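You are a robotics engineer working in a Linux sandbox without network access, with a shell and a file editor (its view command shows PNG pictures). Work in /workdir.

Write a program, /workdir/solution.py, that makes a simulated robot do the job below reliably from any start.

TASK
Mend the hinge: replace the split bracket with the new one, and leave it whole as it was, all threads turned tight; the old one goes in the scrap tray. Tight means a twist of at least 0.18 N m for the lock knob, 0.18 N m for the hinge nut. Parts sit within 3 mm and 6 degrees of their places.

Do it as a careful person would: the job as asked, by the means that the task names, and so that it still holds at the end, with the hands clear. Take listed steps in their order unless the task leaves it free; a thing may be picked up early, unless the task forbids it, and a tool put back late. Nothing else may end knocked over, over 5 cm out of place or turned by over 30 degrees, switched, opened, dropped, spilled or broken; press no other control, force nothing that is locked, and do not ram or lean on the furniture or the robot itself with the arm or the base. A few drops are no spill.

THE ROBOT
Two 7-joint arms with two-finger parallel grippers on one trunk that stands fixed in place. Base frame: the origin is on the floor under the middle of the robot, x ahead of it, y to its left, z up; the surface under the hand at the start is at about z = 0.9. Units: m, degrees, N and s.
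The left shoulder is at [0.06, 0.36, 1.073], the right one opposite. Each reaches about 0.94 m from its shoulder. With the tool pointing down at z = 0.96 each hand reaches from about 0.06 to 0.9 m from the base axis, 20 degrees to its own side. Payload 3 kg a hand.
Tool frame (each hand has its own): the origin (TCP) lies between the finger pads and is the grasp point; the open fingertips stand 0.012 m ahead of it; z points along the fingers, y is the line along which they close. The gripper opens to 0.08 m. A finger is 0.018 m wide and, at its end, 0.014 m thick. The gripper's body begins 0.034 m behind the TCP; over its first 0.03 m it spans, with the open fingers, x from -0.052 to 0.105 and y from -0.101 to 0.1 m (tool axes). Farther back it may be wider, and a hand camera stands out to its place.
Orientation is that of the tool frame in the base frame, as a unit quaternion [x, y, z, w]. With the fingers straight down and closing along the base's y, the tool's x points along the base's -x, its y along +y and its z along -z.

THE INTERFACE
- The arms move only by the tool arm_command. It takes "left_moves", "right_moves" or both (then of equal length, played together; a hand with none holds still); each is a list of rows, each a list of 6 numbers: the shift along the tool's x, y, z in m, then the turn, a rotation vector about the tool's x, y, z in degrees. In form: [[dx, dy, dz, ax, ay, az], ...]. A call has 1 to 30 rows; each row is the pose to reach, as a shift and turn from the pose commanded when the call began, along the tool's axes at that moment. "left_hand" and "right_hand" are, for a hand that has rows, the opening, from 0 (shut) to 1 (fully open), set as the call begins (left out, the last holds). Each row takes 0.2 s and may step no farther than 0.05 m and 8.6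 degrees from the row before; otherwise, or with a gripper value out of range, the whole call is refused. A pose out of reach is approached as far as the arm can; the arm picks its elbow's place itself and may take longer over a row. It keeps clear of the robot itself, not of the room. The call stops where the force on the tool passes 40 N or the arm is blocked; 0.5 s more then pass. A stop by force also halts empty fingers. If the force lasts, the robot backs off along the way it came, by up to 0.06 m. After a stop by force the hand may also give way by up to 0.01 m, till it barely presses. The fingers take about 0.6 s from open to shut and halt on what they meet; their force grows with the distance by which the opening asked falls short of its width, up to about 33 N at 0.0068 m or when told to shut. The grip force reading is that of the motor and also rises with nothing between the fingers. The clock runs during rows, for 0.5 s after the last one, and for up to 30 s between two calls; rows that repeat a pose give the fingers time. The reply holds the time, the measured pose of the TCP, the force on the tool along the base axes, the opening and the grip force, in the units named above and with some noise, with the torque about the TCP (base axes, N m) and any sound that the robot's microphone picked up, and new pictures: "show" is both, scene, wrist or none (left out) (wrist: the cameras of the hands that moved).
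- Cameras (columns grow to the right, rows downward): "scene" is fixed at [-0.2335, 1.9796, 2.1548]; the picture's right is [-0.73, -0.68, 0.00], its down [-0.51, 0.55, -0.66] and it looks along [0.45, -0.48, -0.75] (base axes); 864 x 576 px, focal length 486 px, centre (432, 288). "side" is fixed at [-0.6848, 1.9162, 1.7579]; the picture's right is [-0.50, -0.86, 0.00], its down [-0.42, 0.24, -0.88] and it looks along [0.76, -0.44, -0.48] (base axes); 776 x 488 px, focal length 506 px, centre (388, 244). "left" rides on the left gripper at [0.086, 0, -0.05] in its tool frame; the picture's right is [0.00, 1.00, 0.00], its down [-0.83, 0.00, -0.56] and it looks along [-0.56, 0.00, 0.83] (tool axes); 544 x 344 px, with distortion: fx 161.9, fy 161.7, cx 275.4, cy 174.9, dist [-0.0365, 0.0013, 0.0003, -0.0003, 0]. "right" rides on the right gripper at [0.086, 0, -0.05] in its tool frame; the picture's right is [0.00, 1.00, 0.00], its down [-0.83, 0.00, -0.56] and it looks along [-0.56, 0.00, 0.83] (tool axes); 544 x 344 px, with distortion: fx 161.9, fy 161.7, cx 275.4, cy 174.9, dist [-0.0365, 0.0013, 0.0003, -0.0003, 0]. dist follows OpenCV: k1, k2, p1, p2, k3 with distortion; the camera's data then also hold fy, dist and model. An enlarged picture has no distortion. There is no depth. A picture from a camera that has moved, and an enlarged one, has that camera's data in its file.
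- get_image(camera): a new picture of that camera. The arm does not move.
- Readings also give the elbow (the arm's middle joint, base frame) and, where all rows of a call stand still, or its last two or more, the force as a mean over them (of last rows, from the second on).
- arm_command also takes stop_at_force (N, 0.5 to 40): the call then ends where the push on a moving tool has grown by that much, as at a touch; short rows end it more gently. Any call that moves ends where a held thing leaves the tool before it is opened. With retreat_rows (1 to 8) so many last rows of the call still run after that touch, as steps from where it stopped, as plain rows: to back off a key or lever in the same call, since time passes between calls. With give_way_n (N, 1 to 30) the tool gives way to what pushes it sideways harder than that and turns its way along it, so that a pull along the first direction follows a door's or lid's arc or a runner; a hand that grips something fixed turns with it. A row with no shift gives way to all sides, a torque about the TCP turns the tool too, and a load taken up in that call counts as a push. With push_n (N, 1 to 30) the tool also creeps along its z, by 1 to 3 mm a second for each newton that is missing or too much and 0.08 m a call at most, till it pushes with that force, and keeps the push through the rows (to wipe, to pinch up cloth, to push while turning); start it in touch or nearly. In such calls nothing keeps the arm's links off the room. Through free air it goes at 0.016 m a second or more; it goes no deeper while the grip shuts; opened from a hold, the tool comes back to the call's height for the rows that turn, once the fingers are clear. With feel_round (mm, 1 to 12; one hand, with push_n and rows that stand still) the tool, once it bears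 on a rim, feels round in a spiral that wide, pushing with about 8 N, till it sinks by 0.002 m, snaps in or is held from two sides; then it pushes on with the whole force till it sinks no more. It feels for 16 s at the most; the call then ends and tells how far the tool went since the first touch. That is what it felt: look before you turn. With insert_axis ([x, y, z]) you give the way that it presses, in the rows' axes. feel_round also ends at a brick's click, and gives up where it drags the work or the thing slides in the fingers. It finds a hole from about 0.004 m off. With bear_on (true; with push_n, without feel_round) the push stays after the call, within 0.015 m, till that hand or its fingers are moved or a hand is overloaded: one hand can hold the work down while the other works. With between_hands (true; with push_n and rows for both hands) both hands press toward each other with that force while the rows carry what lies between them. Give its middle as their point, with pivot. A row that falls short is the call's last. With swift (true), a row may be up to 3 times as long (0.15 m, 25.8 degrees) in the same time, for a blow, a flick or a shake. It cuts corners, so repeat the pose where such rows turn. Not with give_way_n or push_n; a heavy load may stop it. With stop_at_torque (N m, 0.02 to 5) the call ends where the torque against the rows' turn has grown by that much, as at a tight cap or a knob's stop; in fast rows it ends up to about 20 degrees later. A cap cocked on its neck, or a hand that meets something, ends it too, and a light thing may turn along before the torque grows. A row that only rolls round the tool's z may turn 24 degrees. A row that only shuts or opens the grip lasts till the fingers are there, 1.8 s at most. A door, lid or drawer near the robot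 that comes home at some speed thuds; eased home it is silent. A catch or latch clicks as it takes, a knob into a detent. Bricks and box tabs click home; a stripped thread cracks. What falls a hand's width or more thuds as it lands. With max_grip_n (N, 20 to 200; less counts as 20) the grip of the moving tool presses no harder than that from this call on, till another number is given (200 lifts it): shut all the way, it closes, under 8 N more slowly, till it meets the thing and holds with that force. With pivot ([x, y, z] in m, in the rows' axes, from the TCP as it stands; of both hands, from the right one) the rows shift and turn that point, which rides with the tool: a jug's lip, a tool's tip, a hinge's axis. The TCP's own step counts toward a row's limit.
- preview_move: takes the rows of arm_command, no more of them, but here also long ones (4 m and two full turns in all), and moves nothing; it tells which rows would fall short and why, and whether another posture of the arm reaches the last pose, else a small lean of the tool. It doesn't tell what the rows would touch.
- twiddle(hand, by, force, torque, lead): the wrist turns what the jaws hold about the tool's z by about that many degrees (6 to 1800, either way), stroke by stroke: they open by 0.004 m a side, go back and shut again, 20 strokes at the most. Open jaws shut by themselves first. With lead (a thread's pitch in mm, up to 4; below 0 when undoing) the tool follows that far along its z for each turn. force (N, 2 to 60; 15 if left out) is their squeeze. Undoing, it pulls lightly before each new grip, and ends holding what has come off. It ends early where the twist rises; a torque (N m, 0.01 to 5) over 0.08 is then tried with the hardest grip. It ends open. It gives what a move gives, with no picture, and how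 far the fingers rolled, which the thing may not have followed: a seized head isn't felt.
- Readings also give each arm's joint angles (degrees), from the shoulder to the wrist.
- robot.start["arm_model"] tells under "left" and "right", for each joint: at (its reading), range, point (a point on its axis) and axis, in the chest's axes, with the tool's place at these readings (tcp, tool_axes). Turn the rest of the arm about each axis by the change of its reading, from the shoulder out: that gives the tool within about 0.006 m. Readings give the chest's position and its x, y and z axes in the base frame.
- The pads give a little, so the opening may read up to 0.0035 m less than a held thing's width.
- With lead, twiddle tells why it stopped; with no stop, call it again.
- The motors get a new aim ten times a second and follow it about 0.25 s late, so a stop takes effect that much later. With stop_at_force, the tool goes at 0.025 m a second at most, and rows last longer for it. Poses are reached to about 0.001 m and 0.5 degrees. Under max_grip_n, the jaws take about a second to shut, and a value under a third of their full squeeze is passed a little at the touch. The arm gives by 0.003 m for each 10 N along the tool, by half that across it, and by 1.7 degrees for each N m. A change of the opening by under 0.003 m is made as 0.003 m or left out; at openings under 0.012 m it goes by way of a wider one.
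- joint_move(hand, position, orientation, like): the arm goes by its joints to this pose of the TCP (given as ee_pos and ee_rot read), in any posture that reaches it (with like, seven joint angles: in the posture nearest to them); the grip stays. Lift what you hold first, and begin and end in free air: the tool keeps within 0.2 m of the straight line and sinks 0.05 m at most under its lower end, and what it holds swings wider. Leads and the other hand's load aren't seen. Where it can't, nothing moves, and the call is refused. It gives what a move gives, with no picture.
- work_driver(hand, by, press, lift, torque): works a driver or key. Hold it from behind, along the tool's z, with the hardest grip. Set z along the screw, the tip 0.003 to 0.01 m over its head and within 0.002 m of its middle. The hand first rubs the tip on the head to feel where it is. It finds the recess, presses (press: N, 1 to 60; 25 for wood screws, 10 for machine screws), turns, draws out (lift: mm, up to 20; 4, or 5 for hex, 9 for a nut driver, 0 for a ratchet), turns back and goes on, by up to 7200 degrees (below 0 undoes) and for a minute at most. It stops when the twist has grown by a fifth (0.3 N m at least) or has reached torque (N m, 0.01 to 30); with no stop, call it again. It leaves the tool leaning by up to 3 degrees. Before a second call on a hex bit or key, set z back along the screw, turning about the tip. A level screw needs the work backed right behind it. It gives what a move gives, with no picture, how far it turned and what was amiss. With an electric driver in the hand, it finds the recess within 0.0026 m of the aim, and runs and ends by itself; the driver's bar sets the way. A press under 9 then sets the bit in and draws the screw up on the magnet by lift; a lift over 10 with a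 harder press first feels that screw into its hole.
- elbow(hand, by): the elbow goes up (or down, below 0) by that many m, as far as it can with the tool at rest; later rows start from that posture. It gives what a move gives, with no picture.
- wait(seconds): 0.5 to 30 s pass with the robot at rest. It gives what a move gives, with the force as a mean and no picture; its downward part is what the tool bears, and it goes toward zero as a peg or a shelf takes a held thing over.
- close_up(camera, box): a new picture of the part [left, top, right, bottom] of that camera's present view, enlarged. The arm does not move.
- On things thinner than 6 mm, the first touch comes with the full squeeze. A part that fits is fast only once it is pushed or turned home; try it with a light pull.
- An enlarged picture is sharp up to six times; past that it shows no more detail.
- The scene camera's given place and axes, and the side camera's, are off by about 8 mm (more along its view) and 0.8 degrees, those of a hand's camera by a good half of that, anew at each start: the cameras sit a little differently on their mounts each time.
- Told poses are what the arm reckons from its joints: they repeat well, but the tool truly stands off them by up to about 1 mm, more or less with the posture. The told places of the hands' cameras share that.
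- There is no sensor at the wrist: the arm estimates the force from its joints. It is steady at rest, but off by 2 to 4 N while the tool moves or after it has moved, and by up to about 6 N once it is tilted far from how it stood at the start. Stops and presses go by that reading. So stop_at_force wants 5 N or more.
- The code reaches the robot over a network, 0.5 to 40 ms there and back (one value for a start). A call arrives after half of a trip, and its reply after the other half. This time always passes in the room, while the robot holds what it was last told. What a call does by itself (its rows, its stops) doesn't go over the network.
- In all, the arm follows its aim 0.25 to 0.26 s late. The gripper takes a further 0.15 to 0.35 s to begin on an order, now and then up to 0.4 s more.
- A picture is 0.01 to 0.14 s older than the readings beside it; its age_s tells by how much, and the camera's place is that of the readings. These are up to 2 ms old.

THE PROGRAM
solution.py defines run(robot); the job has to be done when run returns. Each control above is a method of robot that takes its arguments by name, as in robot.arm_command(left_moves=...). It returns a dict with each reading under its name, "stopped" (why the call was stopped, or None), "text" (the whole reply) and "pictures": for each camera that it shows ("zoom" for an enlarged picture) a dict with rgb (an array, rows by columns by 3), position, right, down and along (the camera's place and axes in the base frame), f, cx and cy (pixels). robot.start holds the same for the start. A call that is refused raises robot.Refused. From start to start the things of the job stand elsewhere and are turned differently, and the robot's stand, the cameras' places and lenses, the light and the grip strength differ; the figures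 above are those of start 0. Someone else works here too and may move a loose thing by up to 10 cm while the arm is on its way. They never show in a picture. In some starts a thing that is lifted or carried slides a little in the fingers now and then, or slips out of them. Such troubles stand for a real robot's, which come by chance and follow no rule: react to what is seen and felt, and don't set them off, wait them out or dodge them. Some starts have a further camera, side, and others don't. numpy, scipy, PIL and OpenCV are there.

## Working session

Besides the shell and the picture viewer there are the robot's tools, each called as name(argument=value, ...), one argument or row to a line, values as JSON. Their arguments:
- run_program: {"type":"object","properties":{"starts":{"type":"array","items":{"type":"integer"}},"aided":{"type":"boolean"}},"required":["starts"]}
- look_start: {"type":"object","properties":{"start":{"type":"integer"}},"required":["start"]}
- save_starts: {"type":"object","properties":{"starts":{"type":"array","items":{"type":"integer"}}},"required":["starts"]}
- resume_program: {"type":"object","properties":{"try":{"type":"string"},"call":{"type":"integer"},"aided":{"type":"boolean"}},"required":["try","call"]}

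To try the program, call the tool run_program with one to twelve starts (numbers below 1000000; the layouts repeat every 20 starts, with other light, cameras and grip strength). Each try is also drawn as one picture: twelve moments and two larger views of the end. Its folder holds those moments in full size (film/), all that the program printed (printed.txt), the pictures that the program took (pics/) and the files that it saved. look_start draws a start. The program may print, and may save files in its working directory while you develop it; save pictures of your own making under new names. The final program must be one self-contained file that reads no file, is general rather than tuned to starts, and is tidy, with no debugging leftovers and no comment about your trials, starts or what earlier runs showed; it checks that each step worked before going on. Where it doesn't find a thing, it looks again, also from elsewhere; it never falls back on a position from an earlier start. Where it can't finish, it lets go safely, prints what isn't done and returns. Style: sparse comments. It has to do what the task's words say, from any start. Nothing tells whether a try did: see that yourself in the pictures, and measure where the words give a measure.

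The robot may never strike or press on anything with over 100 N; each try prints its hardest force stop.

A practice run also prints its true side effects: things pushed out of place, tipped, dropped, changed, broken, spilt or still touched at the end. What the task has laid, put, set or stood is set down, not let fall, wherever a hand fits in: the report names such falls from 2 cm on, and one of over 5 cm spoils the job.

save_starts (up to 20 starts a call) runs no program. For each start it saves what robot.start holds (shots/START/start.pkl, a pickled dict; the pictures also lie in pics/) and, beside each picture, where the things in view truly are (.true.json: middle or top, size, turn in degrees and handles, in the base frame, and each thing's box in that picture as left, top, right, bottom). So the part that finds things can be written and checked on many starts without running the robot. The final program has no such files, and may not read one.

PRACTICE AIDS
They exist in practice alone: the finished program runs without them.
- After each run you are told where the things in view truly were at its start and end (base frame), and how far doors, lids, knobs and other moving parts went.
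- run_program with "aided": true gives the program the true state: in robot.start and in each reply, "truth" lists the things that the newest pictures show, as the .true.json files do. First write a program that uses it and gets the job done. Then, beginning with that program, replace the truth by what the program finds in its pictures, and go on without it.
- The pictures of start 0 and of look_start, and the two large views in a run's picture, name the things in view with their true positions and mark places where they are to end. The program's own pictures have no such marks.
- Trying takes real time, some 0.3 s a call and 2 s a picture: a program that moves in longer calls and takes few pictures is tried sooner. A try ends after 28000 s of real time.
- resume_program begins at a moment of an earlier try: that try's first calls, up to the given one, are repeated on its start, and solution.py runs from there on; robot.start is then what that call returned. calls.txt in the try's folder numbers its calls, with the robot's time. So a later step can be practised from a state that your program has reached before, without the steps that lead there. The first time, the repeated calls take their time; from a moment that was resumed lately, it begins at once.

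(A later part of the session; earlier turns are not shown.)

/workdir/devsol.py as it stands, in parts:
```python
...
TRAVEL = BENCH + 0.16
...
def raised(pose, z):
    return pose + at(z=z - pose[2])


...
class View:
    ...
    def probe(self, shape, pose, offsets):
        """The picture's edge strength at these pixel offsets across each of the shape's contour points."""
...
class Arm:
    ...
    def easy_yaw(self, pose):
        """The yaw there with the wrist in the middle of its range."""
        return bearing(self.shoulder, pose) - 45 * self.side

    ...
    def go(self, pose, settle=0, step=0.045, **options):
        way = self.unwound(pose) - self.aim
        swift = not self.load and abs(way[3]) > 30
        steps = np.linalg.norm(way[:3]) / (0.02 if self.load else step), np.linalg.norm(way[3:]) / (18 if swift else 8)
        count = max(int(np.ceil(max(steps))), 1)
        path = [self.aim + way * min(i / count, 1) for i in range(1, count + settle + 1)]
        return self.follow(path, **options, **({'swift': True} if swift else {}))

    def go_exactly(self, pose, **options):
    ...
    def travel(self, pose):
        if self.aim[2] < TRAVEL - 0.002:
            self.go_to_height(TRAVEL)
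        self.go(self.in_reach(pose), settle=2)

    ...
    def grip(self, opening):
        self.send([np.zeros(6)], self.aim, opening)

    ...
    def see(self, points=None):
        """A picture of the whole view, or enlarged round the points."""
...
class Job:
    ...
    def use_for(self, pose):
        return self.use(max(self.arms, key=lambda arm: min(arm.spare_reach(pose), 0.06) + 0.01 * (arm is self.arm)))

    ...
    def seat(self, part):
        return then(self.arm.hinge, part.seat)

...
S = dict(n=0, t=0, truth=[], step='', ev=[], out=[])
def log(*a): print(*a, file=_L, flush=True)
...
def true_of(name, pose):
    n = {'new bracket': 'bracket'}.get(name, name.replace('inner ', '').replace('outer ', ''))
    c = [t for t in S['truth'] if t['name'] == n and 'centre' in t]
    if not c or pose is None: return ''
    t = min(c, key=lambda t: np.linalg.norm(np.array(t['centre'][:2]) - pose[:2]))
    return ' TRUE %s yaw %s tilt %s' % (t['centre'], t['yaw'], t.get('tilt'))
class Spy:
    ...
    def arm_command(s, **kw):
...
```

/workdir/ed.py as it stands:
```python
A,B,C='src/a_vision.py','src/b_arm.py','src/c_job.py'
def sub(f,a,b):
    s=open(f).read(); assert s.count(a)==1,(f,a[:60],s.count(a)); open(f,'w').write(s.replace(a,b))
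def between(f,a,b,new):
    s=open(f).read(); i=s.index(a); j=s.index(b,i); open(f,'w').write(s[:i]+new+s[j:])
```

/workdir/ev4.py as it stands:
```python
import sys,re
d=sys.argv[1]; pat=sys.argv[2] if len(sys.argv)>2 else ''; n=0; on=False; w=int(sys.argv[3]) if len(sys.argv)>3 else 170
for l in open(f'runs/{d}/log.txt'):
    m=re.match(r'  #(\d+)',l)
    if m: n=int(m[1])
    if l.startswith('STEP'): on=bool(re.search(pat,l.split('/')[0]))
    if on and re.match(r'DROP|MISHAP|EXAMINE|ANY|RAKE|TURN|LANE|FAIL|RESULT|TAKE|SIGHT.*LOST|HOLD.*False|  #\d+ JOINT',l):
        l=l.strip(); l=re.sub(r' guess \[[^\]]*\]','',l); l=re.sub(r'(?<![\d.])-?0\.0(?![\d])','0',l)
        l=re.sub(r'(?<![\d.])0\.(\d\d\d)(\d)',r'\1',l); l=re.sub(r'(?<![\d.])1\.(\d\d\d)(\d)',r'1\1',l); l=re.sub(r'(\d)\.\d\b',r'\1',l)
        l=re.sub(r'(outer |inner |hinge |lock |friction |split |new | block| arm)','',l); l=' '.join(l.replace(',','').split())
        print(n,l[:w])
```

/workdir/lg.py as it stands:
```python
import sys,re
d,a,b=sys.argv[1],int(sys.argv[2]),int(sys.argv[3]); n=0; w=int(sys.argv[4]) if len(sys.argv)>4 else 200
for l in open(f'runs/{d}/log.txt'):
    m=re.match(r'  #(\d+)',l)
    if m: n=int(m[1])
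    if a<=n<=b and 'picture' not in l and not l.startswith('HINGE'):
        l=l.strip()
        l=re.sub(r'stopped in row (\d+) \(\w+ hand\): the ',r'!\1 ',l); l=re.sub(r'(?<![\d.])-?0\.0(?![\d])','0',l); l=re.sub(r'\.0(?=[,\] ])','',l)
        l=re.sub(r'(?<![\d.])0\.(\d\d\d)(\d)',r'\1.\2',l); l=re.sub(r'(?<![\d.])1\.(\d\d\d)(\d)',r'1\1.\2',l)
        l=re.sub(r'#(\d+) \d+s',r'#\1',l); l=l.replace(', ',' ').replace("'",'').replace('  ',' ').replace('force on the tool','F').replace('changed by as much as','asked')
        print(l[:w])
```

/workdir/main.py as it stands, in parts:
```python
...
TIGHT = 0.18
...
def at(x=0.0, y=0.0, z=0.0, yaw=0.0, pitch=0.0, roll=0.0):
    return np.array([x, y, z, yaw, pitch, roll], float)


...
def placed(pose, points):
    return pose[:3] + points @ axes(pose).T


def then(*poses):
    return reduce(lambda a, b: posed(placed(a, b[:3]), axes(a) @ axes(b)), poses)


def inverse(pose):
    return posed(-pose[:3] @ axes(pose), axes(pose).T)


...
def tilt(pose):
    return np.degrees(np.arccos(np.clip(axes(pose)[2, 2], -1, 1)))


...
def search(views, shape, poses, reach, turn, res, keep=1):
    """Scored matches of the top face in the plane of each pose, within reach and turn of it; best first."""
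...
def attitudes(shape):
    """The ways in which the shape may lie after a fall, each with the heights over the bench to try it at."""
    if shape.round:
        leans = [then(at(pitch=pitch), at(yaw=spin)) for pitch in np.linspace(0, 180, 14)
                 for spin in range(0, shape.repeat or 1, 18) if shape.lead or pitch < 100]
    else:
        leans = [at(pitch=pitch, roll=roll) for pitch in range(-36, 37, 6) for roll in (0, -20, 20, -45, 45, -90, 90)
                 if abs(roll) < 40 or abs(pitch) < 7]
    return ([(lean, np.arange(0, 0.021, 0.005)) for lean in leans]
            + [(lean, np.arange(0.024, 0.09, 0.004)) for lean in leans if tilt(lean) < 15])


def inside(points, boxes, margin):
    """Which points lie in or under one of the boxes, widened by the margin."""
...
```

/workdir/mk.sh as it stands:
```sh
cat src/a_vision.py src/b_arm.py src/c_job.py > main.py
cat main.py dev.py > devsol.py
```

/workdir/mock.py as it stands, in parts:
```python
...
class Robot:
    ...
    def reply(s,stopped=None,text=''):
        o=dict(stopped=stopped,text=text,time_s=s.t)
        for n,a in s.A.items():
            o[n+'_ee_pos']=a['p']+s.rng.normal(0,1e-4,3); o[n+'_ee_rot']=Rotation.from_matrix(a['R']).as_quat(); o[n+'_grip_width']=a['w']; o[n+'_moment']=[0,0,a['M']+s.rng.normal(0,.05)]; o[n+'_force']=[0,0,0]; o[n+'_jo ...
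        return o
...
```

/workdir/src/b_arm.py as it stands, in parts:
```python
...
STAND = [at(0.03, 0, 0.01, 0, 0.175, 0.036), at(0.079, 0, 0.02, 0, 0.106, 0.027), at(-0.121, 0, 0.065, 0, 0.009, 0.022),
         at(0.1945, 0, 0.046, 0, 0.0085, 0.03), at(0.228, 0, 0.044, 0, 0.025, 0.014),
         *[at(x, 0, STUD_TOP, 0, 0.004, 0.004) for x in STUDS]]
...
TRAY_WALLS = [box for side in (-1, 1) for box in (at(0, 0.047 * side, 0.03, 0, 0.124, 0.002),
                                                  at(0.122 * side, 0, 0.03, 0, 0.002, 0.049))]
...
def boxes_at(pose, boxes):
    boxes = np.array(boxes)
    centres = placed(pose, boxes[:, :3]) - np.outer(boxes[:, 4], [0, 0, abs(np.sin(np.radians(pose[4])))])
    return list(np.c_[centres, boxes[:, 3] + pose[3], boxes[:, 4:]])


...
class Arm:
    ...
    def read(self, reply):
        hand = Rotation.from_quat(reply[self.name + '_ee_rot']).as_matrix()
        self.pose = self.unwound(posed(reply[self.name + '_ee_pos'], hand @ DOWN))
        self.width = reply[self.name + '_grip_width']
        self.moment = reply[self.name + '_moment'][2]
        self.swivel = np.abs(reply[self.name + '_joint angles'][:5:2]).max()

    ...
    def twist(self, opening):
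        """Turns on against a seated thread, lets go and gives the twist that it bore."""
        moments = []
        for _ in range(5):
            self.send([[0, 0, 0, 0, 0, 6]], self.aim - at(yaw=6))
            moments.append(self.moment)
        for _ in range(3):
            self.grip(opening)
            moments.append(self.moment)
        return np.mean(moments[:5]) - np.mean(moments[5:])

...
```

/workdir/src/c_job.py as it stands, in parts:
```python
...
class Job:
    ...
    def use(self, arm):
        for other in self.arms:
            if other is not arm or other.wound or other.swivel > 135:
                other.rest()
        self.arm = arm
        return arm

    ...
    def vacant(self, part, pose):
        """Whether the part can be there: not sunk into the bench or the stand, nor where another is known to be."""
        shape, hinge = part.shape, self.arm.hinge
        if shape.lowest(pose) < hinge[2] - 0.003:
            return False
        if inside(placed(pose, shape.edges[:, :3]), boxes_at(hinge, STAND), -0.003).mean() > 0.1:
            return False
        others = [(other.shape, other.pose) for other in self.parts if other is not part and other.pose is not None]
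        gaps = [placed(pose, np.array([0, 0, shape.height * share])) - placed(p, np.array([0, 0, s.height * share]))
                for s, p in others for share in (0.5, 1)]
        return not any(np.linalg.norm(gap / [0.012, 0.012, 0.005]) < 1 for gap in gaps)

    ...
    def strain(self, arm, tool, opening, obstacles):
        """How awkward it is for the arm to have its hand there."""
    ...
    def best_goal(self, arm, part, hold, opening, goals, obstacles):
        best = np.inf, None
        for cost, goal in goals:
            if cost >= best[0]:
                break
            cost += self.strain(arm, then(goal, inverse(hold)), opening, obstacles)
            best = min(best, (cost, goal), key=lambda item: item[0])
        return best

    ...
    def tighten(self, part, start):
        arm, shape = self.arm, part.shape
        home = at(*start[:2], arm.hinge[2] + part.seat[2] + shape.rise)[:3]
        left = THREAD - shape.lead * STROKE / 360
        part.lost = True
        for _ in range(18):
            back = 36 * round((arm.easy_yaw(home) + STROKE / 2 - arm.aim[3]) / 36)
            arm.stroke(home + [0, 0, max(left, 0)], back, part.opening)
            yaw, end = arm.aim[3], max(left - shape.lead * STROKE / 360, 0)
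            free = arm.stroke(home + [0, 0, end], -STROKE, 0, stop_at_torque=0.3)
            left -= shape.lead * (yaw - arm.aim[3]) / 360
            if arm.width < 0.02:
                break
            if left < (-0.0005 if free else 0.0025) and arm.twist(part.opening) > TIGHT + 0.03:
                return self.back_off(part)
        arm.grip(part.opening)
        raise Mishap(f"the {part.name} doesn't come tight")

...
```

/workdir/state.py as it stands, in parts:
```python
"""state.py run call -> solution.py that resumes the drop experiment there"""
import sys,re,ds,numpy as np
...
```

View /workdir/runs/015_start105/film.png

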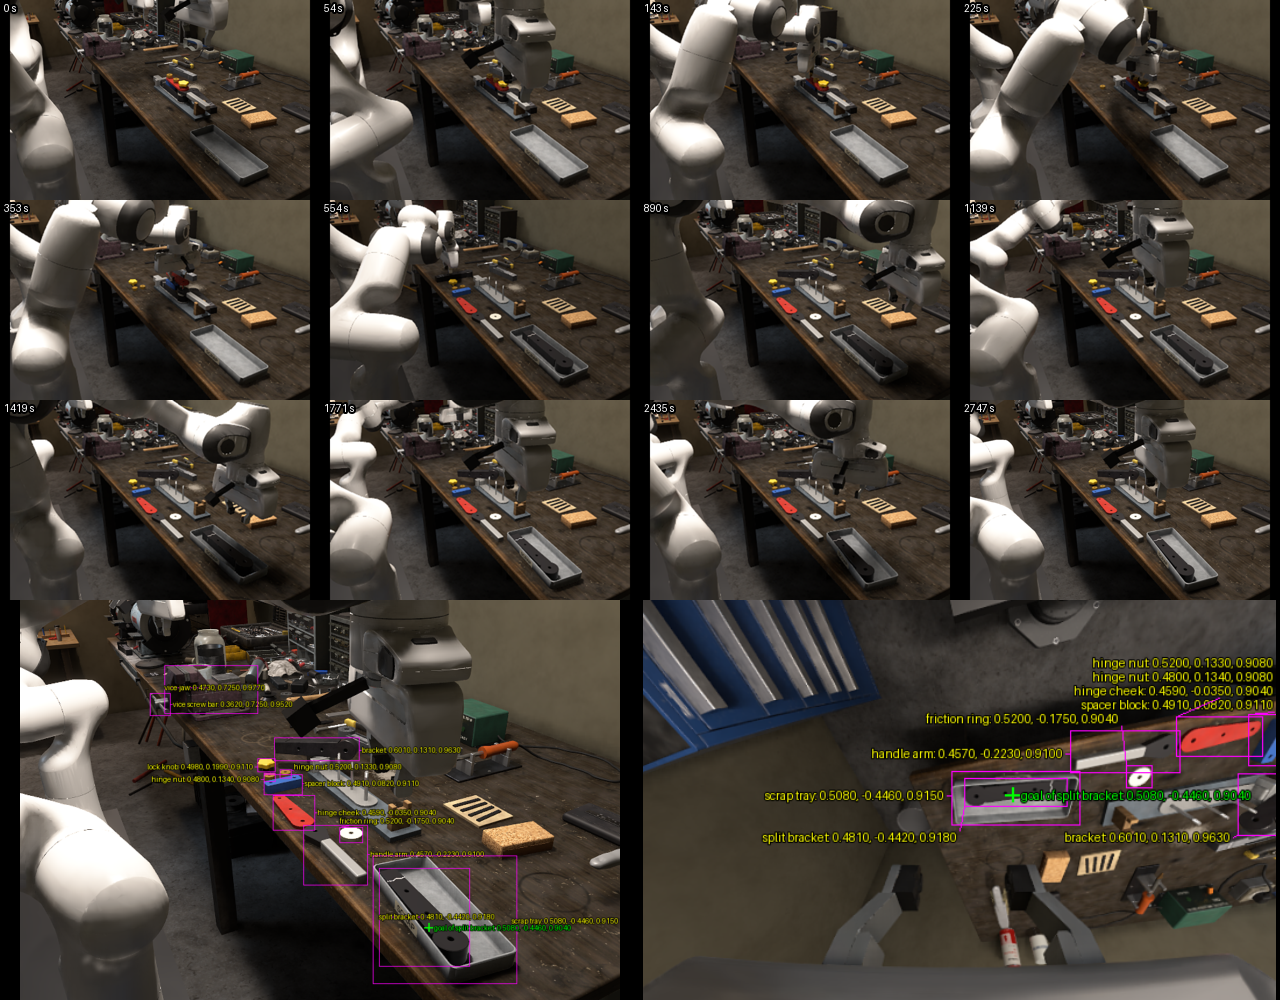

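```bash
cd /workdir && awk '/^STEP fit the inner hinge nut/{p=1} p' runs/015_start114/log.txt | grep -n "" | sed -n '38,125p' | sed -E 's/^[0-9]+: *//; s/ -> \[[0-9.-]+ [0-9.-]+ / [/; s/\[-?0\.0, -?0\.0, /[/; s/ F \[[^]]*\]//; s/ J[-0-9,]+//; s/-?0\.0, -?0\.0, //; s/ -?0\.[0-9] -?0\.[0-9]\]/]/; s/stopped in row/stop/' | cut -c1-100
```

```text
#507 picture
#508 768s l 8r [-0.0, -100.0] {'swift': 1} [1.0666 | 40.1] w12.0 M-0.05 
#509 picture
ANY 0.98 [0.5785 0.2215 0.9003 | 120.0] flat 0.98
EXAMINE inner hinge nut 0.98 [0.5785 0.2215 0.9000 | 120.0] guess [0.5780 0.2219 0.9000 | 22.5 0.0 0
#510 771s l 6r [-0.2, -0.7, 6.4, 70.1] {'swift': 1} [1.0595 | -29.9] w12.0 M-0.07 
TAKE inner hinge nut left [0.0, 210.0, 0.0] [0.5785 0.2215 0.9000 | 120.0]
#511 picture
SIGHT inner hinge nut 0.86  [0.5790 0.2214 0.9000 | -30.0] was [0.5785 0.2215 0.9000 | -30.0 -0.0 -0
#512 773s l 8r [-0.4, 0.1, 115.0, 0.0] {'hand': 0.46} [0.9450 | -29.9] w37.0 M-0.11 
#513 picture
SIGHT inner hinge nut 0.86  [0.5786 0.2216 0.9000 | -30.0] was [0.5790 0.2214 0.9000 | -30.0 -0.0 -0
HINGE left [0.6549 0.0592 0.9000 | 90.0]
#514 774s l 1r [0.4, 0.0, 0.0, -0.0]  [0.9450 | -29.9] w37.0 M-0.13 
#515 776s l 1r [27.0, 0.0] {'force': 8} [0.9173 | -29.9] w37.0 M0.05 
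#516 777s l 1r [0.0, 0.0] {'hand': 0.0} [0.9171 | -29.9] w25.1 M0.05 
#517 779s l 3r [-35.0, 0.0] {'force': 15} [0.9530 | -29.9] w25.1 M-0.25 
#518 picture
HOLD inner hinge nut True 0.82 [-0.0000 0.0001 -0.0169 | 0.0] was [0.0000 0.0000 -0.0180 | 0.0 -0.0 
#519 780s l 4r [-72.9, 0.0]  [1.0255 | -29.9] w25.1 M-0.22 
#520 783s l 12r [-118.4, -52.2, -0.0, -88.8]  [1.0256 | 58.6] w25.1 M-0.12 
#521 784s l 3r [18.0, -0.0]  [1.0080 | 58.9] w25.1 M-0.14 
#522 picture
HOLD inner hinge nut True 0.83 [0.0000 0.0001 -0.0170 | 0.0] was [-0.0000 0.0001 -0.0169 | 0.0 0.0 0
#523 786s l 3r [0.1, -0.0, -0.0, 0.0]  [1.0081 | 58.9] w25.1 M-0.15 
#524 787s l 1r [11.0, 0.0] {'force': 7} [1.0009 | 58.9] w25.1 M-0.02 stop 1 (left hand): the force o
PRESS gap -0.0000 load [0.6550 0.1173 0.9839 | 58.9] goal [0.6549 0.1172 0.9840 | 58.8 0.0 0.0]
#525 791s l 20r [-0.0, 0.2, 1.4, 157.5]  [1.0004 | -98.6] w25.1 M-0.16 
#526 794s l 12r [0.1, 0.1, 0.3, 94.5]  [0.9999 | 166.9] w25.1 M-0.01 
#527 795s l 1r [-3.2, 0.0]  [0.9999 | 167.1] w25.1 M-0.01 
FREE False
#528 799s l 12r [-0.0, 0.1, 1.1, -252.0] {'hand': 0.46} [1.0008 | 59.3] w37.1 M-0.16 
#529 802s l 12r [0.7, 252.0] {'torque': 0.3, 'hand': 0.0} [1.0006 | -46.2] w24.6 M0.15 stop 7 (left 
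#530 804s l 6r [0.2, -0.3, -0.4, -108.0] {'hand': 0.46} [1.0009 | 62.5] w36.6 M0.00 
#531 807s l 12r [0.7, 252.0] {'torque': 0.3, 'hand': 0.0} [1.0002 | 169.9] w25.1 M0.05 
#532 810s l 12r [0.0, -252.0] {'hand': 0.46} [1.0005 | 62.7] w37.1 M-0.14 
#533 814s l 12r [0.7, 252.0] {'torque': 0.3, 'hand': 0.0} [0.9998 | 169.8] w24.5 M-0.15 
#534 818s l 12r [0.0, -252.0] {'hand': 0.46} [0.9998 | 62.3] w36.5 M-0.04 
#535 821s l 12r [0.7, 252.0] {'torque': 0.3, 'hand': 0.0} [0.9992 | 170.0] w25.0 M-0.20 
#536 825s l 12r [0.0, -252.0] {'hand': 0.46} [0.9990 | 62.5] w37.0 M0.01 
#537 828s l 12r [0.7, 252.0] {'torque': 0.3, 'hand': 0.0} [0.9984 | 169.8] w24.6 M-0.02 
#538 832s l 12r [0.0, -252.0] {'hand': 0.46} [0.9981 | 62.3] w36.6 M0.02 
#539 835s l 12r [0.7, 252.0] {'torque': 0.3, 'hand': 0.0} [0.9976 | 169.8] w24.6 M-0.04 
#540 838s l 12r [0.0, -252.0] {'hand': 0.46} [0.9973 | 62.3] w36.6 M-0.15 
#541 842s l 12r [0.7, 252.0] {'torque': 0.3, 'hand': 0.0} [0.9968 | 169.9] w25.1 M0.06 
#542 845s l 12r [0.0, -252.0] {'hand': 0.46} [0.9968 | 62.3] w37.1 M-0.27 
#543 847s l 12r [0.7, 252.0] {'torque': 0.3, 'hand': 0.0} [0.9969 | -0.9] w24.6 M-0.05 stop 5 (left 
#544 848s l 1r [0.0, 6.0]  [0.9969 | -7.0] w24.6 M-0.02 
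#545 849s l 1r [0.0, 6.0]  [0.9969 | -13.1] w24.6 M-0.13 
#546 849s l 1r [0.0, 6.0]  [0.9969 | -19.1] w24.6 M-0.01 
#547 850s l 1r [0.0, 6.0]  [0.9968 | -25.2] w24.6 M-0.09 
#548 851s l 1r [0.0, 6.0]  [0.9968 | -31.2] w24.6 M-0.04 
#549 852s l 1r [0.0, 0.0] {'hand': 0.46} [0.9969 | -31.2] w36.6 M-0.06 
#550 852s l 1r [0.0, 0.0] {'hand': 0.46} [0.9968 | -31.2] w36.6 M-0.05 
#551 853s l 1r [0.0, 0.0] {'hand': 0.46} [0.9968 | -31.2] w36.6 M-0.06 
TWIST -0.00
#552 854s l 4r [0.0, -0.3, 0.3, -72.0] {'hand': 0.46} [0.9974 | 41.1] w36.6 M-0.21 
#553 858s l 12r [0.6, 252.0] {'torque': 0.3, 'hand': 0.0} [0.9960 | -93.4] w24.6 M-0.11 stop 9 (left
#554 859s l 1r [0.0, 6.0]  [0.9960 | -98.4] w24.6 M0.34 
#555 859s l 1r [0.0, 6.0]  [0.9960 | -104.5] w25.0 M0.16 
#556 860s l 1r [0.0, 6.0]  [0.9960 | -110.7] w25.1 M0.05 
#557 861s l 1r [0.0, 6.0]  [0.9960 | -117.1] w25.1 M-0.09 
#558 862s l 1r [0.0, 6.0]  [0.9958 | -123.2] w24.6 M-0.13 
#559 862s l 1r [0.0, 0.0] {'hand': 0.46} [0.9959 | -123.2] w36.6 M-0.06 
#560 863s l 1r [0.0, 0.0] {'hand': 0.46} [0.9959 | -123.2] w36.6 M-0.06 
#561 864s l 1r [0.0, 0.0] {'hand': 0.46} [0.9959 | -123.2] w36.6 M-0.06 
TWIST 0.13
#562 866s l 9r [-1.5, 0.6, -0.2, -180.0] {'hand': 0.46} [0.9968 | 57.1] w36.6 M-0.10 
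#563 868s l 12r [0.3, 252.0] {'torque': 0.3, 'hand': 0.0} [0.9967 | 50.6] w24.6 M0.00 stop 3 (left h
#564 868s l 1r [0.0, 6.0]  [0.9967 | 45.3] w24.6 M0.28 
#565 869s l 1r [0.0, 6.0]  [0.9968 | 38.9] w25.0 M0.05 
#566 870s l 1r [0.0, 6.0]  [0.9968 | 32.6] w25.0 M0.04 
#567 871s l 1r [0.0, 6.0]  [0.9968 | 26.6] w24.8 M-0.15 
#568 871s l 1r [0.0, 6.0]  [0.9968 | 21.0] w24.6 M0.17 
#569 872s l 1r [0.0, 0.0] {'hand': 0.46} [0.9968 | 20.5] w36.6 M-0.04 
#570 873s l 1r [0.0, 0.0] {'hand': 0.46} [0.9968 | 20.5] w36.6 M-0.05 
#571 874s l 1r [0.0, 0.0] {'hand': 0.46} [0.9968 | 20.5] w36.6 M-0.05 
TWIST 0.12
#572 875s l 3r [-0.8, 0.8, 0.5, -36.0] {'hand': 0.46} [0.9957 | 56.7] w36.6 M-0.19 
#573 876s l 12r [0.2, 252.0] {'torque': 0.3, 'hand': 0.0} [0.9960 | 47.2] w24.6 M-0.04 stop 3 (left 
#574 877s l 1r [0.0, 6.0]  [0.9960 | 41.7] w25.0 M0.19 
#575 878s l 1r [0.0, 6.0]  [0.9960 | 35.6] w25.1 M0.09 
#576 878s l 1r [0.0, 6.0]  [0.9960 | 29.5] w25.0 M0.17 
#577 879s l 1r [0.0, 6.0]  [0.9960 | 23.3] w24.6 M-0.07 
#578 880s l 1r [0.0, 6.0]  [0.9961 | 17.8] w24.6 M0.27 
#579 881s l 1r [0.0, 0.0] {'hand': 0.46} [0.9961 | 17.4] w36.6 M-0.03 
#580 882s l 1r [0.0, 0.0] {'hand': 0.46} [0.9960 | 17.4] w36.6 M-0.05 
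#581 882s l 1r [0.0, 0.0] {'hand': 0.46} [0.9961 | 17.4] w36.6 M-0.05 
```

```bash
cd /workdir && cat > tw.py <<'EOF'
import re,sys,glob,numpy as np
for d in sorted(glob.glob(f'runs/{sys.argv[1]}_*')):
    L=open(d+'/log.txt').read().split('\n'); step=''; out=[]
    for i,l in enumerate(L):
        if l.startswith('STEP fit'): step=l.split()[3][0]
        if l.startswith('TWIST'):
            M=[float(re.search(r' M(\S+)',x)[1]) for x in L[i-8:i]]; b=np.mean(M[5:])
            out.append(step+' '+','.join('%d'%round(100*(m-b)) for m in M[:5]))
    print(d[-3:],' | '.join(out))
EOF
python3 tw.py 015; python3 lg.py 015_start116 315 320 170; python3 lg.py 015_start117 209 214 170
```

```text
103 l 10,31,19,16,63 | i 22,18,18,12,8 | i 23,19,3,-9,30 | i 32,17,12,23,32 | o 61,58,61,37,21
105 
110 l 46,51,60,66,70 | i 47,55,28,18,4 | o 31,50,30,25,26
111 l 38,58,68,72,59 | i 26,22,20,11,38 | o 42,55,53,40,39
112 l 46,50,48,68,57 | i 41,19,13,1,18 | i 23,43,32,21,21 | o 29,40,21,14,22
113 l 29,56,36,65,52 | i 46,27,21,21,12 | o 38,26,31,14,24
114 l 55,68,75,83,52 | i 4,-7,5,-3,2 | i 40,22,11,-3,-7 | i 33,10,9,-10,22 | i 23,13,21,-3,31 | i 18,6,13,-10,31 | i 33,33,27,-4,35 | o 16,4,-5,12,40 | o 36,20,10,39,40
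115 l 43,48,55,59,36 | i 50,35,16,-1,4 | i 45,20,14,13,25 | o 46,28,32,36,13
116 l 17,10,16,14,12 | l 24,70,66,91,88 | i 49,33,31,14,11 | o 23,31,9,26,29
117 l 34,53,41,65,59 | i 40,21,16,7,15 | i 39,41,40,26,14 | o 9,23,34,26,36
118 l 8,8,4,3,-3 | l 81,86,93,89,32 | i 31,21,14,9,1 | i 29,-12,5,-8,31 | i 30,25,46,39,36 | o 43,36,27,12,8
119 l 25,41,48,40,37 | i 28,33,12,35,37 | o 32,40,39,55,22
#315 l 2r [-0.1 1.1 1.4 0.2 0.1 -0.1] -> [454.9 130.1 1025.1 | -90 -0.1 0.2] w34.7 F [-1 -1 -1] M0.11 J82,-50,-18
#316 l 2r [-0.4 0.2 -0.2 0.2 0.1 -0.1] -> [455.3 129.4 1025.6 | -90 -0.2 -0.3] w34.7 F [-1 0 -1] M-0.11 J82,-51,-17
#317 l 4r [0 0 75 0 0 0] {force: 15.0} -> [454.8 129.4 954.3 | -90 0 -0.3] w34.8 F [0 3 1] M0.04 J87,-57,-11 !4 F passed i
PRESS gap -000.0 load [454.5 059.7 920.4 | 90 0 0.3] goal [455.0 060.0 920.4 | 90.1 0 0]
#318 l 1r [0 0 0 0 0 0] {hand: 0.58} -> [454.8 129.4 954.3 | -89.8 0 -0.3] w46.7 F [-1 0 1] M-0.03 J87,-57,-11
#319 l 3r [0 -0.1 -24.2 0 0 0] -> [454.8 129.4 978.6 | -90 0 -0.3] w46.7 F [-2 0 0] M-0.06 J85,-54,-14
SIGHT new bracket 0.76 [454.8 059.9 920.4 | 89.8 0 0] was [455.0 060.0 920.4 | 90.1 0 0] mid [0.455 136.6 934.4] TRUE [0.455 0.137 0.934] yaw -90 tilt 0
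STEP fit the friction ring / move cpu 28
HOLD lock knob True 0.77 [001.4 -000.3 -023.7 | -36.5 0 0] was [000.8 000.1 -023.5 | -35.7 0 0] mid [520.4 299.4 945.8] TRUE [0.519 0.3 0.946] yaw 108 tilt 0
#210 l 1r [0.6 0.3 -0.2 0 0 -0.8] -> [519.0 298.8 958.0 | 36.5 0.1 -0.2] w40.7 F [1 0 -1] M-0.05 J127,-119,12
#211 l 2r [0 0 39 0 0 0] {force: 7} -> [518.7 299.2 923.3 | 36.5 0.1 -0.2] w40.7 F [1 0 0] M0.01 J122,-115,2 !2 F passed i
PRESS gap -000.4 load [520.0 299.7 899.6 | -0.1 -0.1 -0.2] goal [520.0 299.6 900.0 | 0 0 0]
#212 l 1r [0 0 0 0 0 0] {hand: 0.66} -> [518.7 299.1 923.3 | 36.5 0.1 -0.2] w52.9 F [1 0 0] M0.01 J122,-115,2
#213 l 3r [0 -0.1 -29.3 0 0 0] -> [518.4 298.9 952.6 | 36.5 0.1 -0.2] w52.9 F [-1 0 0] M0.00 J124,-116,12
SIGHT lock knob 0.86 [519.0 299.2 900.0 | 0.4 0 0] was [520.0 299.6 900.0 | 0 0 0] mid [0.519 299.2 911.5] TRUE [0.519 0.301 0.911] yaw 108 tilt 0
STEP take off the hinge cheek / move cpu 25
```

```bash
cd /workdir && python3 ev4.py 015_start110 'fit' 150 | awk '$1>395 && $1<470'; echo; python3 lg.py 015_start111 372 383 150; python3 ev4.py 015_start113 'take|gather' 150 | awk '$1>190 && $1<400'; grep -n "^STEP" runs/015_start110/log.txt | tail -9 | cut -c1-60
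```

```text
422 ANY 0.98 [480 111 900 | 89 0 0] flat 0.98
422 EXAMINE spacer 0.98 [480 111 901 | 89 0 0] mid [0.48 111 0.912 ] TRUE [0.481 0.112 0.911] yaw -90 tilt 0
429 ANY 0.99 [480 111 900 | 89 0 0] flat 0.99
429 EXAMINE spacer 0.99 [480 111 901 | 89 0 0] mid [0.48 111 0.912 ] TRUE [0.481 0.112 0.911] yaw -90 tilt 0
429 LANE room spacer
429 RAKE spacer [480 111 901 | 89 0 0]
444 ANY 0.95 [433 111 900 | 89 0 0] flat 0.95
444 EXAMINE spacer 0.95 [433 111 901 | 89 0 0] mid [433 0.111 0.912 ] TRUE [0.434 0.111 0.911] yaw -90 tilt 0
451 ANY 1.00 [433 111 900 | 89 0 0] flat 1.00
451 EXAMINE spacer 1.00 [433 111 901 | 89 0 0] mid [433 111 0.912 ] TRUE [0.434 0.111 0.911] yaw -90 tilt 0
452 TAKE spacer left [0 180 0] [433 111 901 | 89 0 0]

#372 l 3r [0 0 -34.4 0 0 0] -> [505.0 098.7 1001.0 | -90.2 0.2 0.1] w37.1 F [0 0 -2] M-0.15 J126,-82,-59
SIGHT spacer block 0.80 [504.5 098.3 948.1 | 89.9 0 0] was [505.0 097.9 948.1 | 90.1 0 0] mid [504.5 098.3 959.1] TRUE [0.505 0.098 0.959] yaw -90 til
STEP fit the handle arm / move cpu 30
#374 l 2r [0 0 -59.6 0 0 0] -> [504.7 098.6 1059.9 | -90.2 0.2 0.1] w37.1 F [1 -1 -2] M-0.26 J125,-76,-54
#375 l 8r [-215.9 -148.6 0 0 0 0.1] -> [355.4 -117.7 1058.8 | -90.2 0.3 0.2] w37.1 F [1 0 -1] M0.08 J160,-85,-48
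TAKE handle arm left [-0.068 180 0] [357.2 -049.8 900.1 | 90 0 0]
SIGHT handle arm 0.99 [357.4 -050.6 900.1 | 90 0 0] was [357.2 -049.8 900.1 | 90 0 0] mid [ 357.3 -124.3 910.1] TRUE [0.357 -0.125 0.91] yaw -90 tilt 
#377 l 8r [-0.8 0.2 114.9 0 0 0] {hand: 0.42} -> [356.1 -117.4 969.4 | -90.2 0.3 0.2] w33.9 F [1 0 -1] M0.06 J163,-91,-60
MISHAP out of reach
#378 l 3r [0.5 0.3 -90.6 0 0 0] -> [357.2 -117.0 1059.7 | -90.2 0.2 0.1] w33.9 F [0 0 -2] M-0.03 J161,-83,-53
#379 l 6r [0.8 0.4 -140 0 0 0] -> [356.7 -116.1 1199.6 | -90.2 0.3 0.2] w33.9 F [1 0 -2] M-0.20 J163,-74,-45
#380 l 17r [637.4 2.1 3.6 0.4 -0.1 -103.2] {swift: 1} -> [360.0 521.1 1199.0 | 13 -0.1 -0.2] w33.9 F [2 0 0] M-0.14 J65,-42,-49
#381 JOINT left [-27 -39.8 -0.7 136.4 -0.6 83.4 -14.6] None
#382 l 17r [144.5 -622.6 136.8 0.1 -0.3 102.9] {swift: 1} -> [359.3 -119.6 1063.5 | -89.8 -0.1 0.1] w33.9 F [1 1 -1] M-0.04 J13,45,-3
TAKE handle arm left [-0.068 180 0] [357.4 -050.6 900.1 | 90 0 0]
SIGHT handle arm 0.99 [357.3 -050.3 900.1 | 90 0 0] was [357.4 -050.6 900.1 | 90 0 0] mid [ 357.3 -124.1 910.1] TRUE [0.357 -0.125 0.91] yaw -90 tilt 
198 MISHAP slipped out of the fingers
206 ANY 1.00 [572 -038 897 | 91 0 0] flat 1.00
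206 EXAMINE cheek 1.00 [572 -038 899 | 91 0 0] mid [571 015 903] TRUE [0.573 0.015 0.904] yaw -89 tilt 180
213 ANY 0.95 [573 -038 896 | 91 0 0] flat 0.95
213 EXAMINE cheek 0.95 [573 -038 899 | 91 0 0] mid [572 015 903] TRUE [0.573 0.015 0.904] yaw -89 tilt 180
213 LANE put off cheek
214 TAKE spacer left [0 180 0] [654 047 947 | 90 0 0]
237 TAKE handle right [-0.068 0 0] [654 -039 952 | 90 0 0]
257 TAKE ring right [0 0 0] [654 -039 947 | 90 0 0]
316 ANY 1.00 [574 -039 901 | 91 0 0] flat 1.00
316 EXAMINE cheek 1.00 [574 -039 900 | 91 0 0] mid [572 014 904] TRUE [0.573 0.015 0.904] yaw -89 tilt 180
323 ANY 0.91 [574 -039 900 | 91 0 0] flat 0.91
323 EXAMINE cheek 0.91 [574 -039 900 | 91 0 0] mid [572 014 904] TRUE [0.573 0.015 0.904] yaw -89 tilt 180
323 LANE room cheek
323 RAKE cheek [574 -039 900 | 91 0 0]
341 ANY 1.00 [563 -038 898 | 94 0 0] flat 1.00
341 EXAMINE cheek 1.00 [563 -038 899 | 94 0 0] mid [559 015 903] TRUE [0.56 0.015 0.904] yaw -86 tilt 180
348 ANY 0.94 [563 -038 896 | 94 0 0] flat 0.94
348 EXAMINE cheek 0.94 [563 -038 899 | 94 0 0] mid [559 015 903] TRUE [0.56 0.015 0.904] yaw -86 tilt 180
348 LANE room cheek
348 RAKE cheek [563 -038 899 | 94 0 0]
363 ANY 1.00 [540 -039 899 | 97 0 0] flat 1.00
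363 EXAMINE cheek 1.00 [540 -039 899 | 97 0 0] mid [533 014 903] TRUE [0.534 0.013 0.904] yaw -83 tilt 180
370 ANY 0.91 [540 -039 897 | 96 0 0] flat 0.95
370 EXAMINE cheek 0.95 [539 -039 899 | 96 0 0] mid [533 013 903] TRUE [0.534 0.013 0.904] yaw -83 tilt 180
371 TAKE cheek left [0.048 180 0] [539 -039 899 | 96 0 0]
442:STEP fit the friction ring / move cpu 29
475:STEP fit the spacer block / move cpu 30
633:STEP fit the handle arm / move cpu 69
666:STEP fit the hinge cheek / move cpu 70
700:STEP fit the lock knob / move cpu 71
759:STEP fit the inner hinge nut / move cpu 73
820:STEP fit the outer hinge nut / move cpu 73
879:STEP end / rest cpu 74
884:STEP end / rest cpu 74
```

```bash
cd /workdir && grep -n "PRESS\|^TAKE\|^SIGHT spacer" runs/015_start110/log.txt | sed -E 's/ was \[[^]]*\]//; s/ mid \[[^]]*\]//; s/ goal.*//; s/ -?0\.[0-9] -?0\.[0-9]\]/]/' | sed -n '1,22p' | cut -c1-130; sed -n '475,482p' runs/015_start110/log.txt | cut -c1-200
```

```text
67:TAKE outer hinge nut right [0.0, 225.0, 0.0] [0.5545 0.0754 0.9790 | 89.9]
118:PRESS gap -0.0007 load [0.4894 0.1842 0.8984 | -0.1]
126:TAKE inner hinge nut right [0.0, 225.0, 0.0] [0.5544 0.0174 0.9790 | 89.9]
177:PRESS gap -0.0008 load [0.4294 0.1644 0.8983 | 0.3]
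189:TAKE lock knob left [0.0, 72.0, 0.0] [0.5543 -0.0406 0.9790 | 90.0]
232:PRESS gap 0.0001 load [0.4105 0.3304 0.9011 | -0.4]
240:TAKE hinge cheek left [0.048, 180.0, 0.0] [0.5543 -0.0406 0.9710 | 89.9]
262:PRESS gap 0.0001 load [0.4079 -0.0407 0.9010 | 90.1]
272:TAKE spacer block right [0.018, 0.0, 0.0] [0.5545 0.0464 0.9490 | 89.9]
274:SIGHT spacer block 0.85  [0.5538 0.0460 0.9490 | 90.9]  TRUE [0.555, 0.047, 0.959] yaw -90.0 tilt 0
279:SIGHT spacer block 0.66  [0.5540 0.0459 0.9490 | 90.6]  TRUE [0.555, 0.047, 0.959] yaw -90.0 tilt 0
294:PRESS gap 0.0001 load [0.4794 0.1120 0.8991 | 89.9]
298:SIGHT spacer block 0.98  [0.4796 0.1117 0.8991 | 89.8]  TRUE [0.481, 0.112, 0.911] yaw -90.0 tilt 0
302:TAKE handle arm right [-0.068, 0.0, 0.0] [0.5543 -0.0406 0.9540 | 89.9]
324:PRESS gap -0.0014 load [0.4050 -0.1003 0.8973 | 90.4]
332:TAKE friction ring right [0.0, 0.0, 0.0] [0.5543 -0.0406 0.9490 | 89.9]
354:PRESS gap 0.0004 load [0.4687 -0.1256 0.8995 | -0.3]
369:TAKE split bracket right [0.07, 0.0, 0.0] [0.5543 -0.0406 0.9210 | 89.9]
393:PRESS gap -0.0002 load [0.4906 -0.4684 0.9027 | 90.1]
411:TAKE new bracket left [0.07, 180.0, 0.0] [0.5478 0.3494 0.9010 | -135.1]
436:PRESS gap -0.0000 load [0.5544 -0.0405 0.9214 | 90.0]
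445:TAKE friction ring left [0.0, 195.0, 0.0] [0.4686 -0.1258 0.8991 | 0.0]
STEP fit the spacer block / move cpu 30
LANE room spacer block
  #359 559s l 2r [0.0, -0.0, -73.0, 0.0, 0.0, 0.0]  -> [0.5552 -0.0417 1.0594 | -75.0 -0.0 -0.0] w54.7 F [2.0, -1.0, -0.0] M0.17 J46,-8,2 
  #360 560s l 6r [111.5, -122.4, 0.0, -0.0, -0.0, 14.4]  -> [0.4082 0.0350 1.0602 | -89.7 -0.0 -0.0] w54.7 F [1.0, 0.0, -1.0] M0.08 J47,-4,-1 
TAKE hinge cheek left [0.075, 180.0, 0.0] [0.4082 -0.0407 0.9010 | 90.4 -0.0 -0.0]
  #361 picture
SIGHT hinge cheek 1.00  [0.4086 -0.0403 0.9010 | 90.5 -0.0 -0.0] was [0.4082 -0.0407 0.9010 | 90.4 -0.0 -0.0] mid [0.4081 0.0137 0.905 ]  TRUE [0.408, 0.014, 0.904] yaw -89.0 tilt 0
  #362 562s l 8r [0.4, 0.3, 114.0, 0.0, 0.0, -0.1] {'hand': 0.59} -> [0.4083 0.0354 0.9464 | -89.7 0.0 -0.2] w47.8 F [1.0, 1.0, 0.0] M0.05 J47,-4,0 
```

```bash
cd /workdir && cat > e14.py <<'EOF'
from ed import *
sub(B,'''        """Turns on against a seated thread, lets go and gives the twist that it bore."""
        moments = []
        for _ in range(5):''','''        """Turns on against a seated thread, lets go and gives the highest twist that it bore."""
        moments = []
        for _ in range(6):''')
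sub(B,"return np.mean(moments[:5]) - np.mean(moments[5:])","return np.mean(sorted(moments[:6])[-2:]) - np.mean(moments[6:])")
sub(C,"> TIGHT + 0.03","> TIGHT + 0.08")
sub(A,"""            + [(lean, np.arange(0.024, 0.09, 0.004)) for lean in leans if tilt(lean) < 15])""",
"""            + [(lean, np.arange(0.024, 0.09, 0.004)) for lean in leans if tilt(lean) < 15]
            + [(lean, np.arange(0.024, 0.05, 0.004)) for lean in leans if abs(lean[5]) == 90])""")
sub(C,"""        if inside(placed(pose, shape.edges[:, :3]), boxes_at(hinge, STAND), -0.003).mean() > 0.1:
            return False
""","""        points = placed(pose, shape.edges[:, :3])
        if inside(points, boxes_at(hinge, STAND), -0.003).mean() > 0.1:
            return False
        if part.lost and inside(points, boxes_at(self.tray.pose, TRAY_WALLS), 0.001).mean() > 0.15:
            return False
""")
sub(C,"not sunk into the bench or the stand, nor where another is known to be.","not sunk into the bench, the stand or the tray, nor where another is.")
sub(C,"""            cost += self.strain(arm, then(goal, inverse(hold)), opening, obstacles)
""","""            spare = at(z=0.004 * (goal[2] < arm.hinge[2] + 0.002))
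            cost += self.strain(arm, then(goal, inverse(hold)) - spare, opening, obstacles)
""")
sub(C,"other.swivel > 135","other.swivel > 120")
EOF
python3 e14.py && sh mk.sh && cat exp_drop.py && sed -i 's/L\[i-8:i\]/L[i-9:i]/; s/M\[5:\]/M[6:]/; s/M\[:5\]/M[:6]/' tw.py
```

```text
# ---- practice only: let parts fall on purpose, to exercise the recovery ----
class Dropper(Spy):
    def __init__(s, r):
        Spy.__init__(s, r); s.J = None; s.done = set(); s.left = None
        s.rng = np.random.default_rng(int(1e4 * abs(sum(r.start['left_ee_pos']) + sum(r.start['right_ee_pos']))) + SEED)
    def arm_command(s, **kw):
        n = 'left' if 'left_moves' in kw else 'right'
        arm = s.J and s.J.arm
        if not arm or not arm.load or S['step'] in s.done or not any(w in S['step'] for w in WHEN): return Spy.arm_command(s, **kw)
        if s.left is None: s.left = s.rng.uniform(0.02, 0.11)
        rows = np.array(kw[n + '_moves']); run = np.cumsum(np.linalg.norm(np.diff(np.vstack([np.zeros(6), rows]), axis=0)[:, :3], axis=1))
        if run[-1] < s.left:
            s.left -= run[-1]; return Spy.arm_command(s, **kw)
        i = int(np.searchsorted(run, s.left)); prev = rows[i - 1] if i else np.zeros(6); r0 = run[i - 1] if i else 0
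        last = prev + (rows[i] - prev) * (s.left - r0) / (run[i] - r0)
        Spy.arm_command(s, **{n + '_moves': [*rows[:i].tolist(), last.tolist()]})
        Spy.arm_command(s, **{n + '_moves': [[0] * 6], n + '_hand': 0.9})
        o = Spy.arm_command(s, **{n + '_moves': [[0, 0, -0.001, 0, 0, 0]] * 6}); o = dict(o, stopped='the held thing left the tool')
        s.done.add(S['step']); s.left = None; arm.read(o)
        s.get_image(camera='scene'); t1 = S['truth']; s.get_image(camera=n); S['truth'] = S['truth'] + t1
        p = arm.load_pose(); q = then(inverse(arm.hinge), p)
        nm = {'new bracket': 'bracket'}.get(arm.load.name, arm.load.name.replace('inner ', '').replace('outer ', ''))
        c = [t for t in S['truth'] if t['name'] == nm]
        if nm == 'hinge nut':
            other = [x for x in s.J.nuts if x is not arm.load][0]; c = [t for t in c if apart(np.array(t['centre']), other.pose) > 0.006]
        log('DROP', arm.load.name, 'at', np.round(q[:3] * 1000), '->', *([np.round(placed(inverse(arm.hinge), np.array(c[0]['centre'])) * 1000), 'yaw', c[0]['yaw'], 'tilt', c[0]['tilt']] if c else ['unseen']))
        return o
_guesses = Job.guesses
Job.guesses = lambda j, part: islice(_guesses(j, part), 30 if part.pose is None else GUESSES)
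def run(robot):
    spy = Dropper(robot); J = spy.J = Job(spy); out = []
    while J.steps and not J.steps[0][0].startswith(STOP):
        name, step, a = J.steps[0]; S['ev'] = []
        try:
            J.persist(step, *a); res = 'ok%d' % len(S['ev'])
        except Unfinished as e:
            res = 'FAIL'; log('FAIL', e)
            if a and a[0].lost: a[0].pose = level(a[0].pose, 0.89)
            if a: J.strays.pop(a[0], None)
            if J.arm.load: J.arm.load = None; J.arm.grip(0.06)
        except Exception:
            res = 'CRASH'; log(traceback.format_exc())
        log('RESULT', name, res, S['ev']); J.steps.pop(0)
        if res != 'ok0': out.append(name.split()[-1][:4] + ':' + res)
    J.clear_hands(); print('t %.0f' % S['t'], *out)
```

```bash
cd /workdir && cat > e15.py <<'EOF'
s=open('exp_drop.py').read()
s=s.replace("        if s.left is None: s.left = s.rng.uniform(0.02, 0.11)\n","""        if s.left is None or s.cur != S['step']:
            s.cur = S['step']; s.left = s.rng.uniform(0.05, 0.42) if S['step'].startswith('fit') else s.rng.uniform(0.02, 0.13)
            if s.rng.random() > CHANCE: s.done.add(S['step']); s.left = None; return Spy.arm_command(s, **kw)
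        if 'stop_at_torque' in kw or np.abs(np.array(kw[n + '_moves'])[:, :3]).max() < 0.004: return Spy.arm_command(s, **kw)
""").replace("s.left = None\n        s.rng","s.left = s.cur = None\n        s.rng")
s=s.replace("""        if res != 'ok0': out.append(name.split()[-1][:4] + ':' + res)
""","""        if res != 'ok0': out.append(name[0] + '-' + name.split()[-1][:4] + ':' + res)
        if res[:2] != 'ok': break
    else:
        if PROBE: out.append(probe(J, spy))
""")
s=s.replace("def run(robot):","""def probe(J, spy):
    out = []
    for part in (J.nuts[0], J.knob):
        arm = J.use_for(part.pose); yaws = []
        turn = 72 * round((arm.easy_yaw(part.pose) - part.pose[3]) / 72) + 0
        tool = at(*J.seat(part)[:2], J.seat(part)[2] + part.shape.rise, part.pose[3] + turn)
        arm.travel(raised(tool, TRAVEL)); arm.go_exactly(tool + at(z=0.04), opening=0.06)
        for torque in (0.2, None):
            arm.see(); log('PROBE', part.name, true_of(part.name, J.seat(part))); yaws.append(true_of(part.name, J.seat(part)).split('yaw')[-1].split()[0])
            if not torque: break
            arm.go_exactly(tool)
            o = spy.r.twiddle(hand=arm.name, by=40, torque=torque, lead=part.shape.lead * 1000); S['n'] += 1
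            log('PROBE', o['stopped'], '|', o['text'][:420].replace('\\n', ' ')); arm.read(o); arm.aim = arm.pose.copy()
            arm.grip(0.06); arm.go(tool + at(z=0.04))
        out.append('>'.join(yaws))
    return ' '.join(out)
def run(robot):""")
open('exp_drop.py','w').write(s)
EOF
python3 e15.py && (cat devsol.py exp_drop.py; echo "SEED=3; WHEN=('take off','scrap','fit'); STOP='none'; GUESSES=7; CHANCE=0.3; PROBE=True") > solution.py && cat > t.py <<'EOF'
import sys,os,mock
os.makedirs('/tmp/x',exist_ok=True)
r=mock.Robot(int(sys.argv[1]),0); r.twiddle=lambda **k:r.reply(None,'x')
g=r.get_image; r.get_image=lambda camera:g(camera if camera!='scene' else 'left')
src=open('solution.py').read(); os.chdir('/tmp/x'); ns={}; exec(compile(src,'sol','exec'),ns); ns['true_of']=lambda *a:'yaw 1 '; ns['run'](r)
EOF
OMP_NUM_THREADS=1 timeout 500 python3 t.py 4; grep -c DROP /tmp/x/log.txt; grep -A12 Traceback /tmp/x/log.txt | tail
```

```text
t 267 t-nut:FAIL
1
```

```bash
cd /workdir && grep "DROP\|MISHAP\|FAIL\|EXAMINE" /tmp/x/log.txt | tail -8 | cut -c1-150; cp solution.py s_keep.py; sed -i 's/CHANCE=0.3/CHANCE=0.0/' solution.py; OMP_NUM_THREADS=1 timeout 500 python3 t.py 4; grep -A12 Traceback /tmp/x/log.txt | tail; mv s_keep.py solution.py; tail -1 solution.py
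```

```text
EXAMINE inner hinge nut 0.04- [0.5904 0.0129 0.9078 | 90.0 -0.0 -0.0] guess [0.6049 0.0201 0.9000 | 90.0 -0.0 -0.0] mid [0.5904 0.0129 0.9158] yaw 1 
EXAMINE inner hinge nut 0.04- [0.4081 -0.1678 0.9080 | 90.0 -0.0 -0.0] guess [0.4049 -0.1599 0.9000 | 90.0 -0.0 -0.0] mid [ 0.4081 -0.1678  0.916 ] ya
EXAMINE inner hinge nut 1.00 [0.4213 0.1840 0.9228 | 134.9 -4.5 177.2] guess [0.4048 0.2001 0.9000 | 90.0 -0.0 -0.0] mid [0.4211 0.1847 0.9149] yaw 1 
EXAMINE inner hinge nut 0.55- [0.4213 0.1842 0.9224 | 134.9 -4.5 177.2] guess [0.4213 0.1840 0.9228 | 134.9 -4.5 177.2] mid [0.4212 0.1849 0.9144] yaw
EXAMINE inner hinge nut 0.04- [0.6043 -0.1607 0.9081 | 90.0 -0.0 -0.0] guess [0.6049 -0.1599 0.9000 | 90.0 -0.0 -0.0] mid [ 0.6043 -0.1607  0.9161] ya
EXAMINE inner hinge nut 0.24- [0.5930 0.1891 0.9118 | 90.0 -0.0 -0.0] guess [0.6048 0.2001 0.9000 | 90.0 -0.0 -0.0] mid [0.593  0.1891 0.9198] yaw 1 
FAIL the inner hinge nut wasn't found
RESULT take off the inner hinge nut FAIL ['#129 slipped out of fingers']
t 770 1>1 1>1
SEED=3; WHEN=('take off','scrap','fit'); STOP='none'; GUESSES=7; CHANCE=0.3; PROBE=True
```

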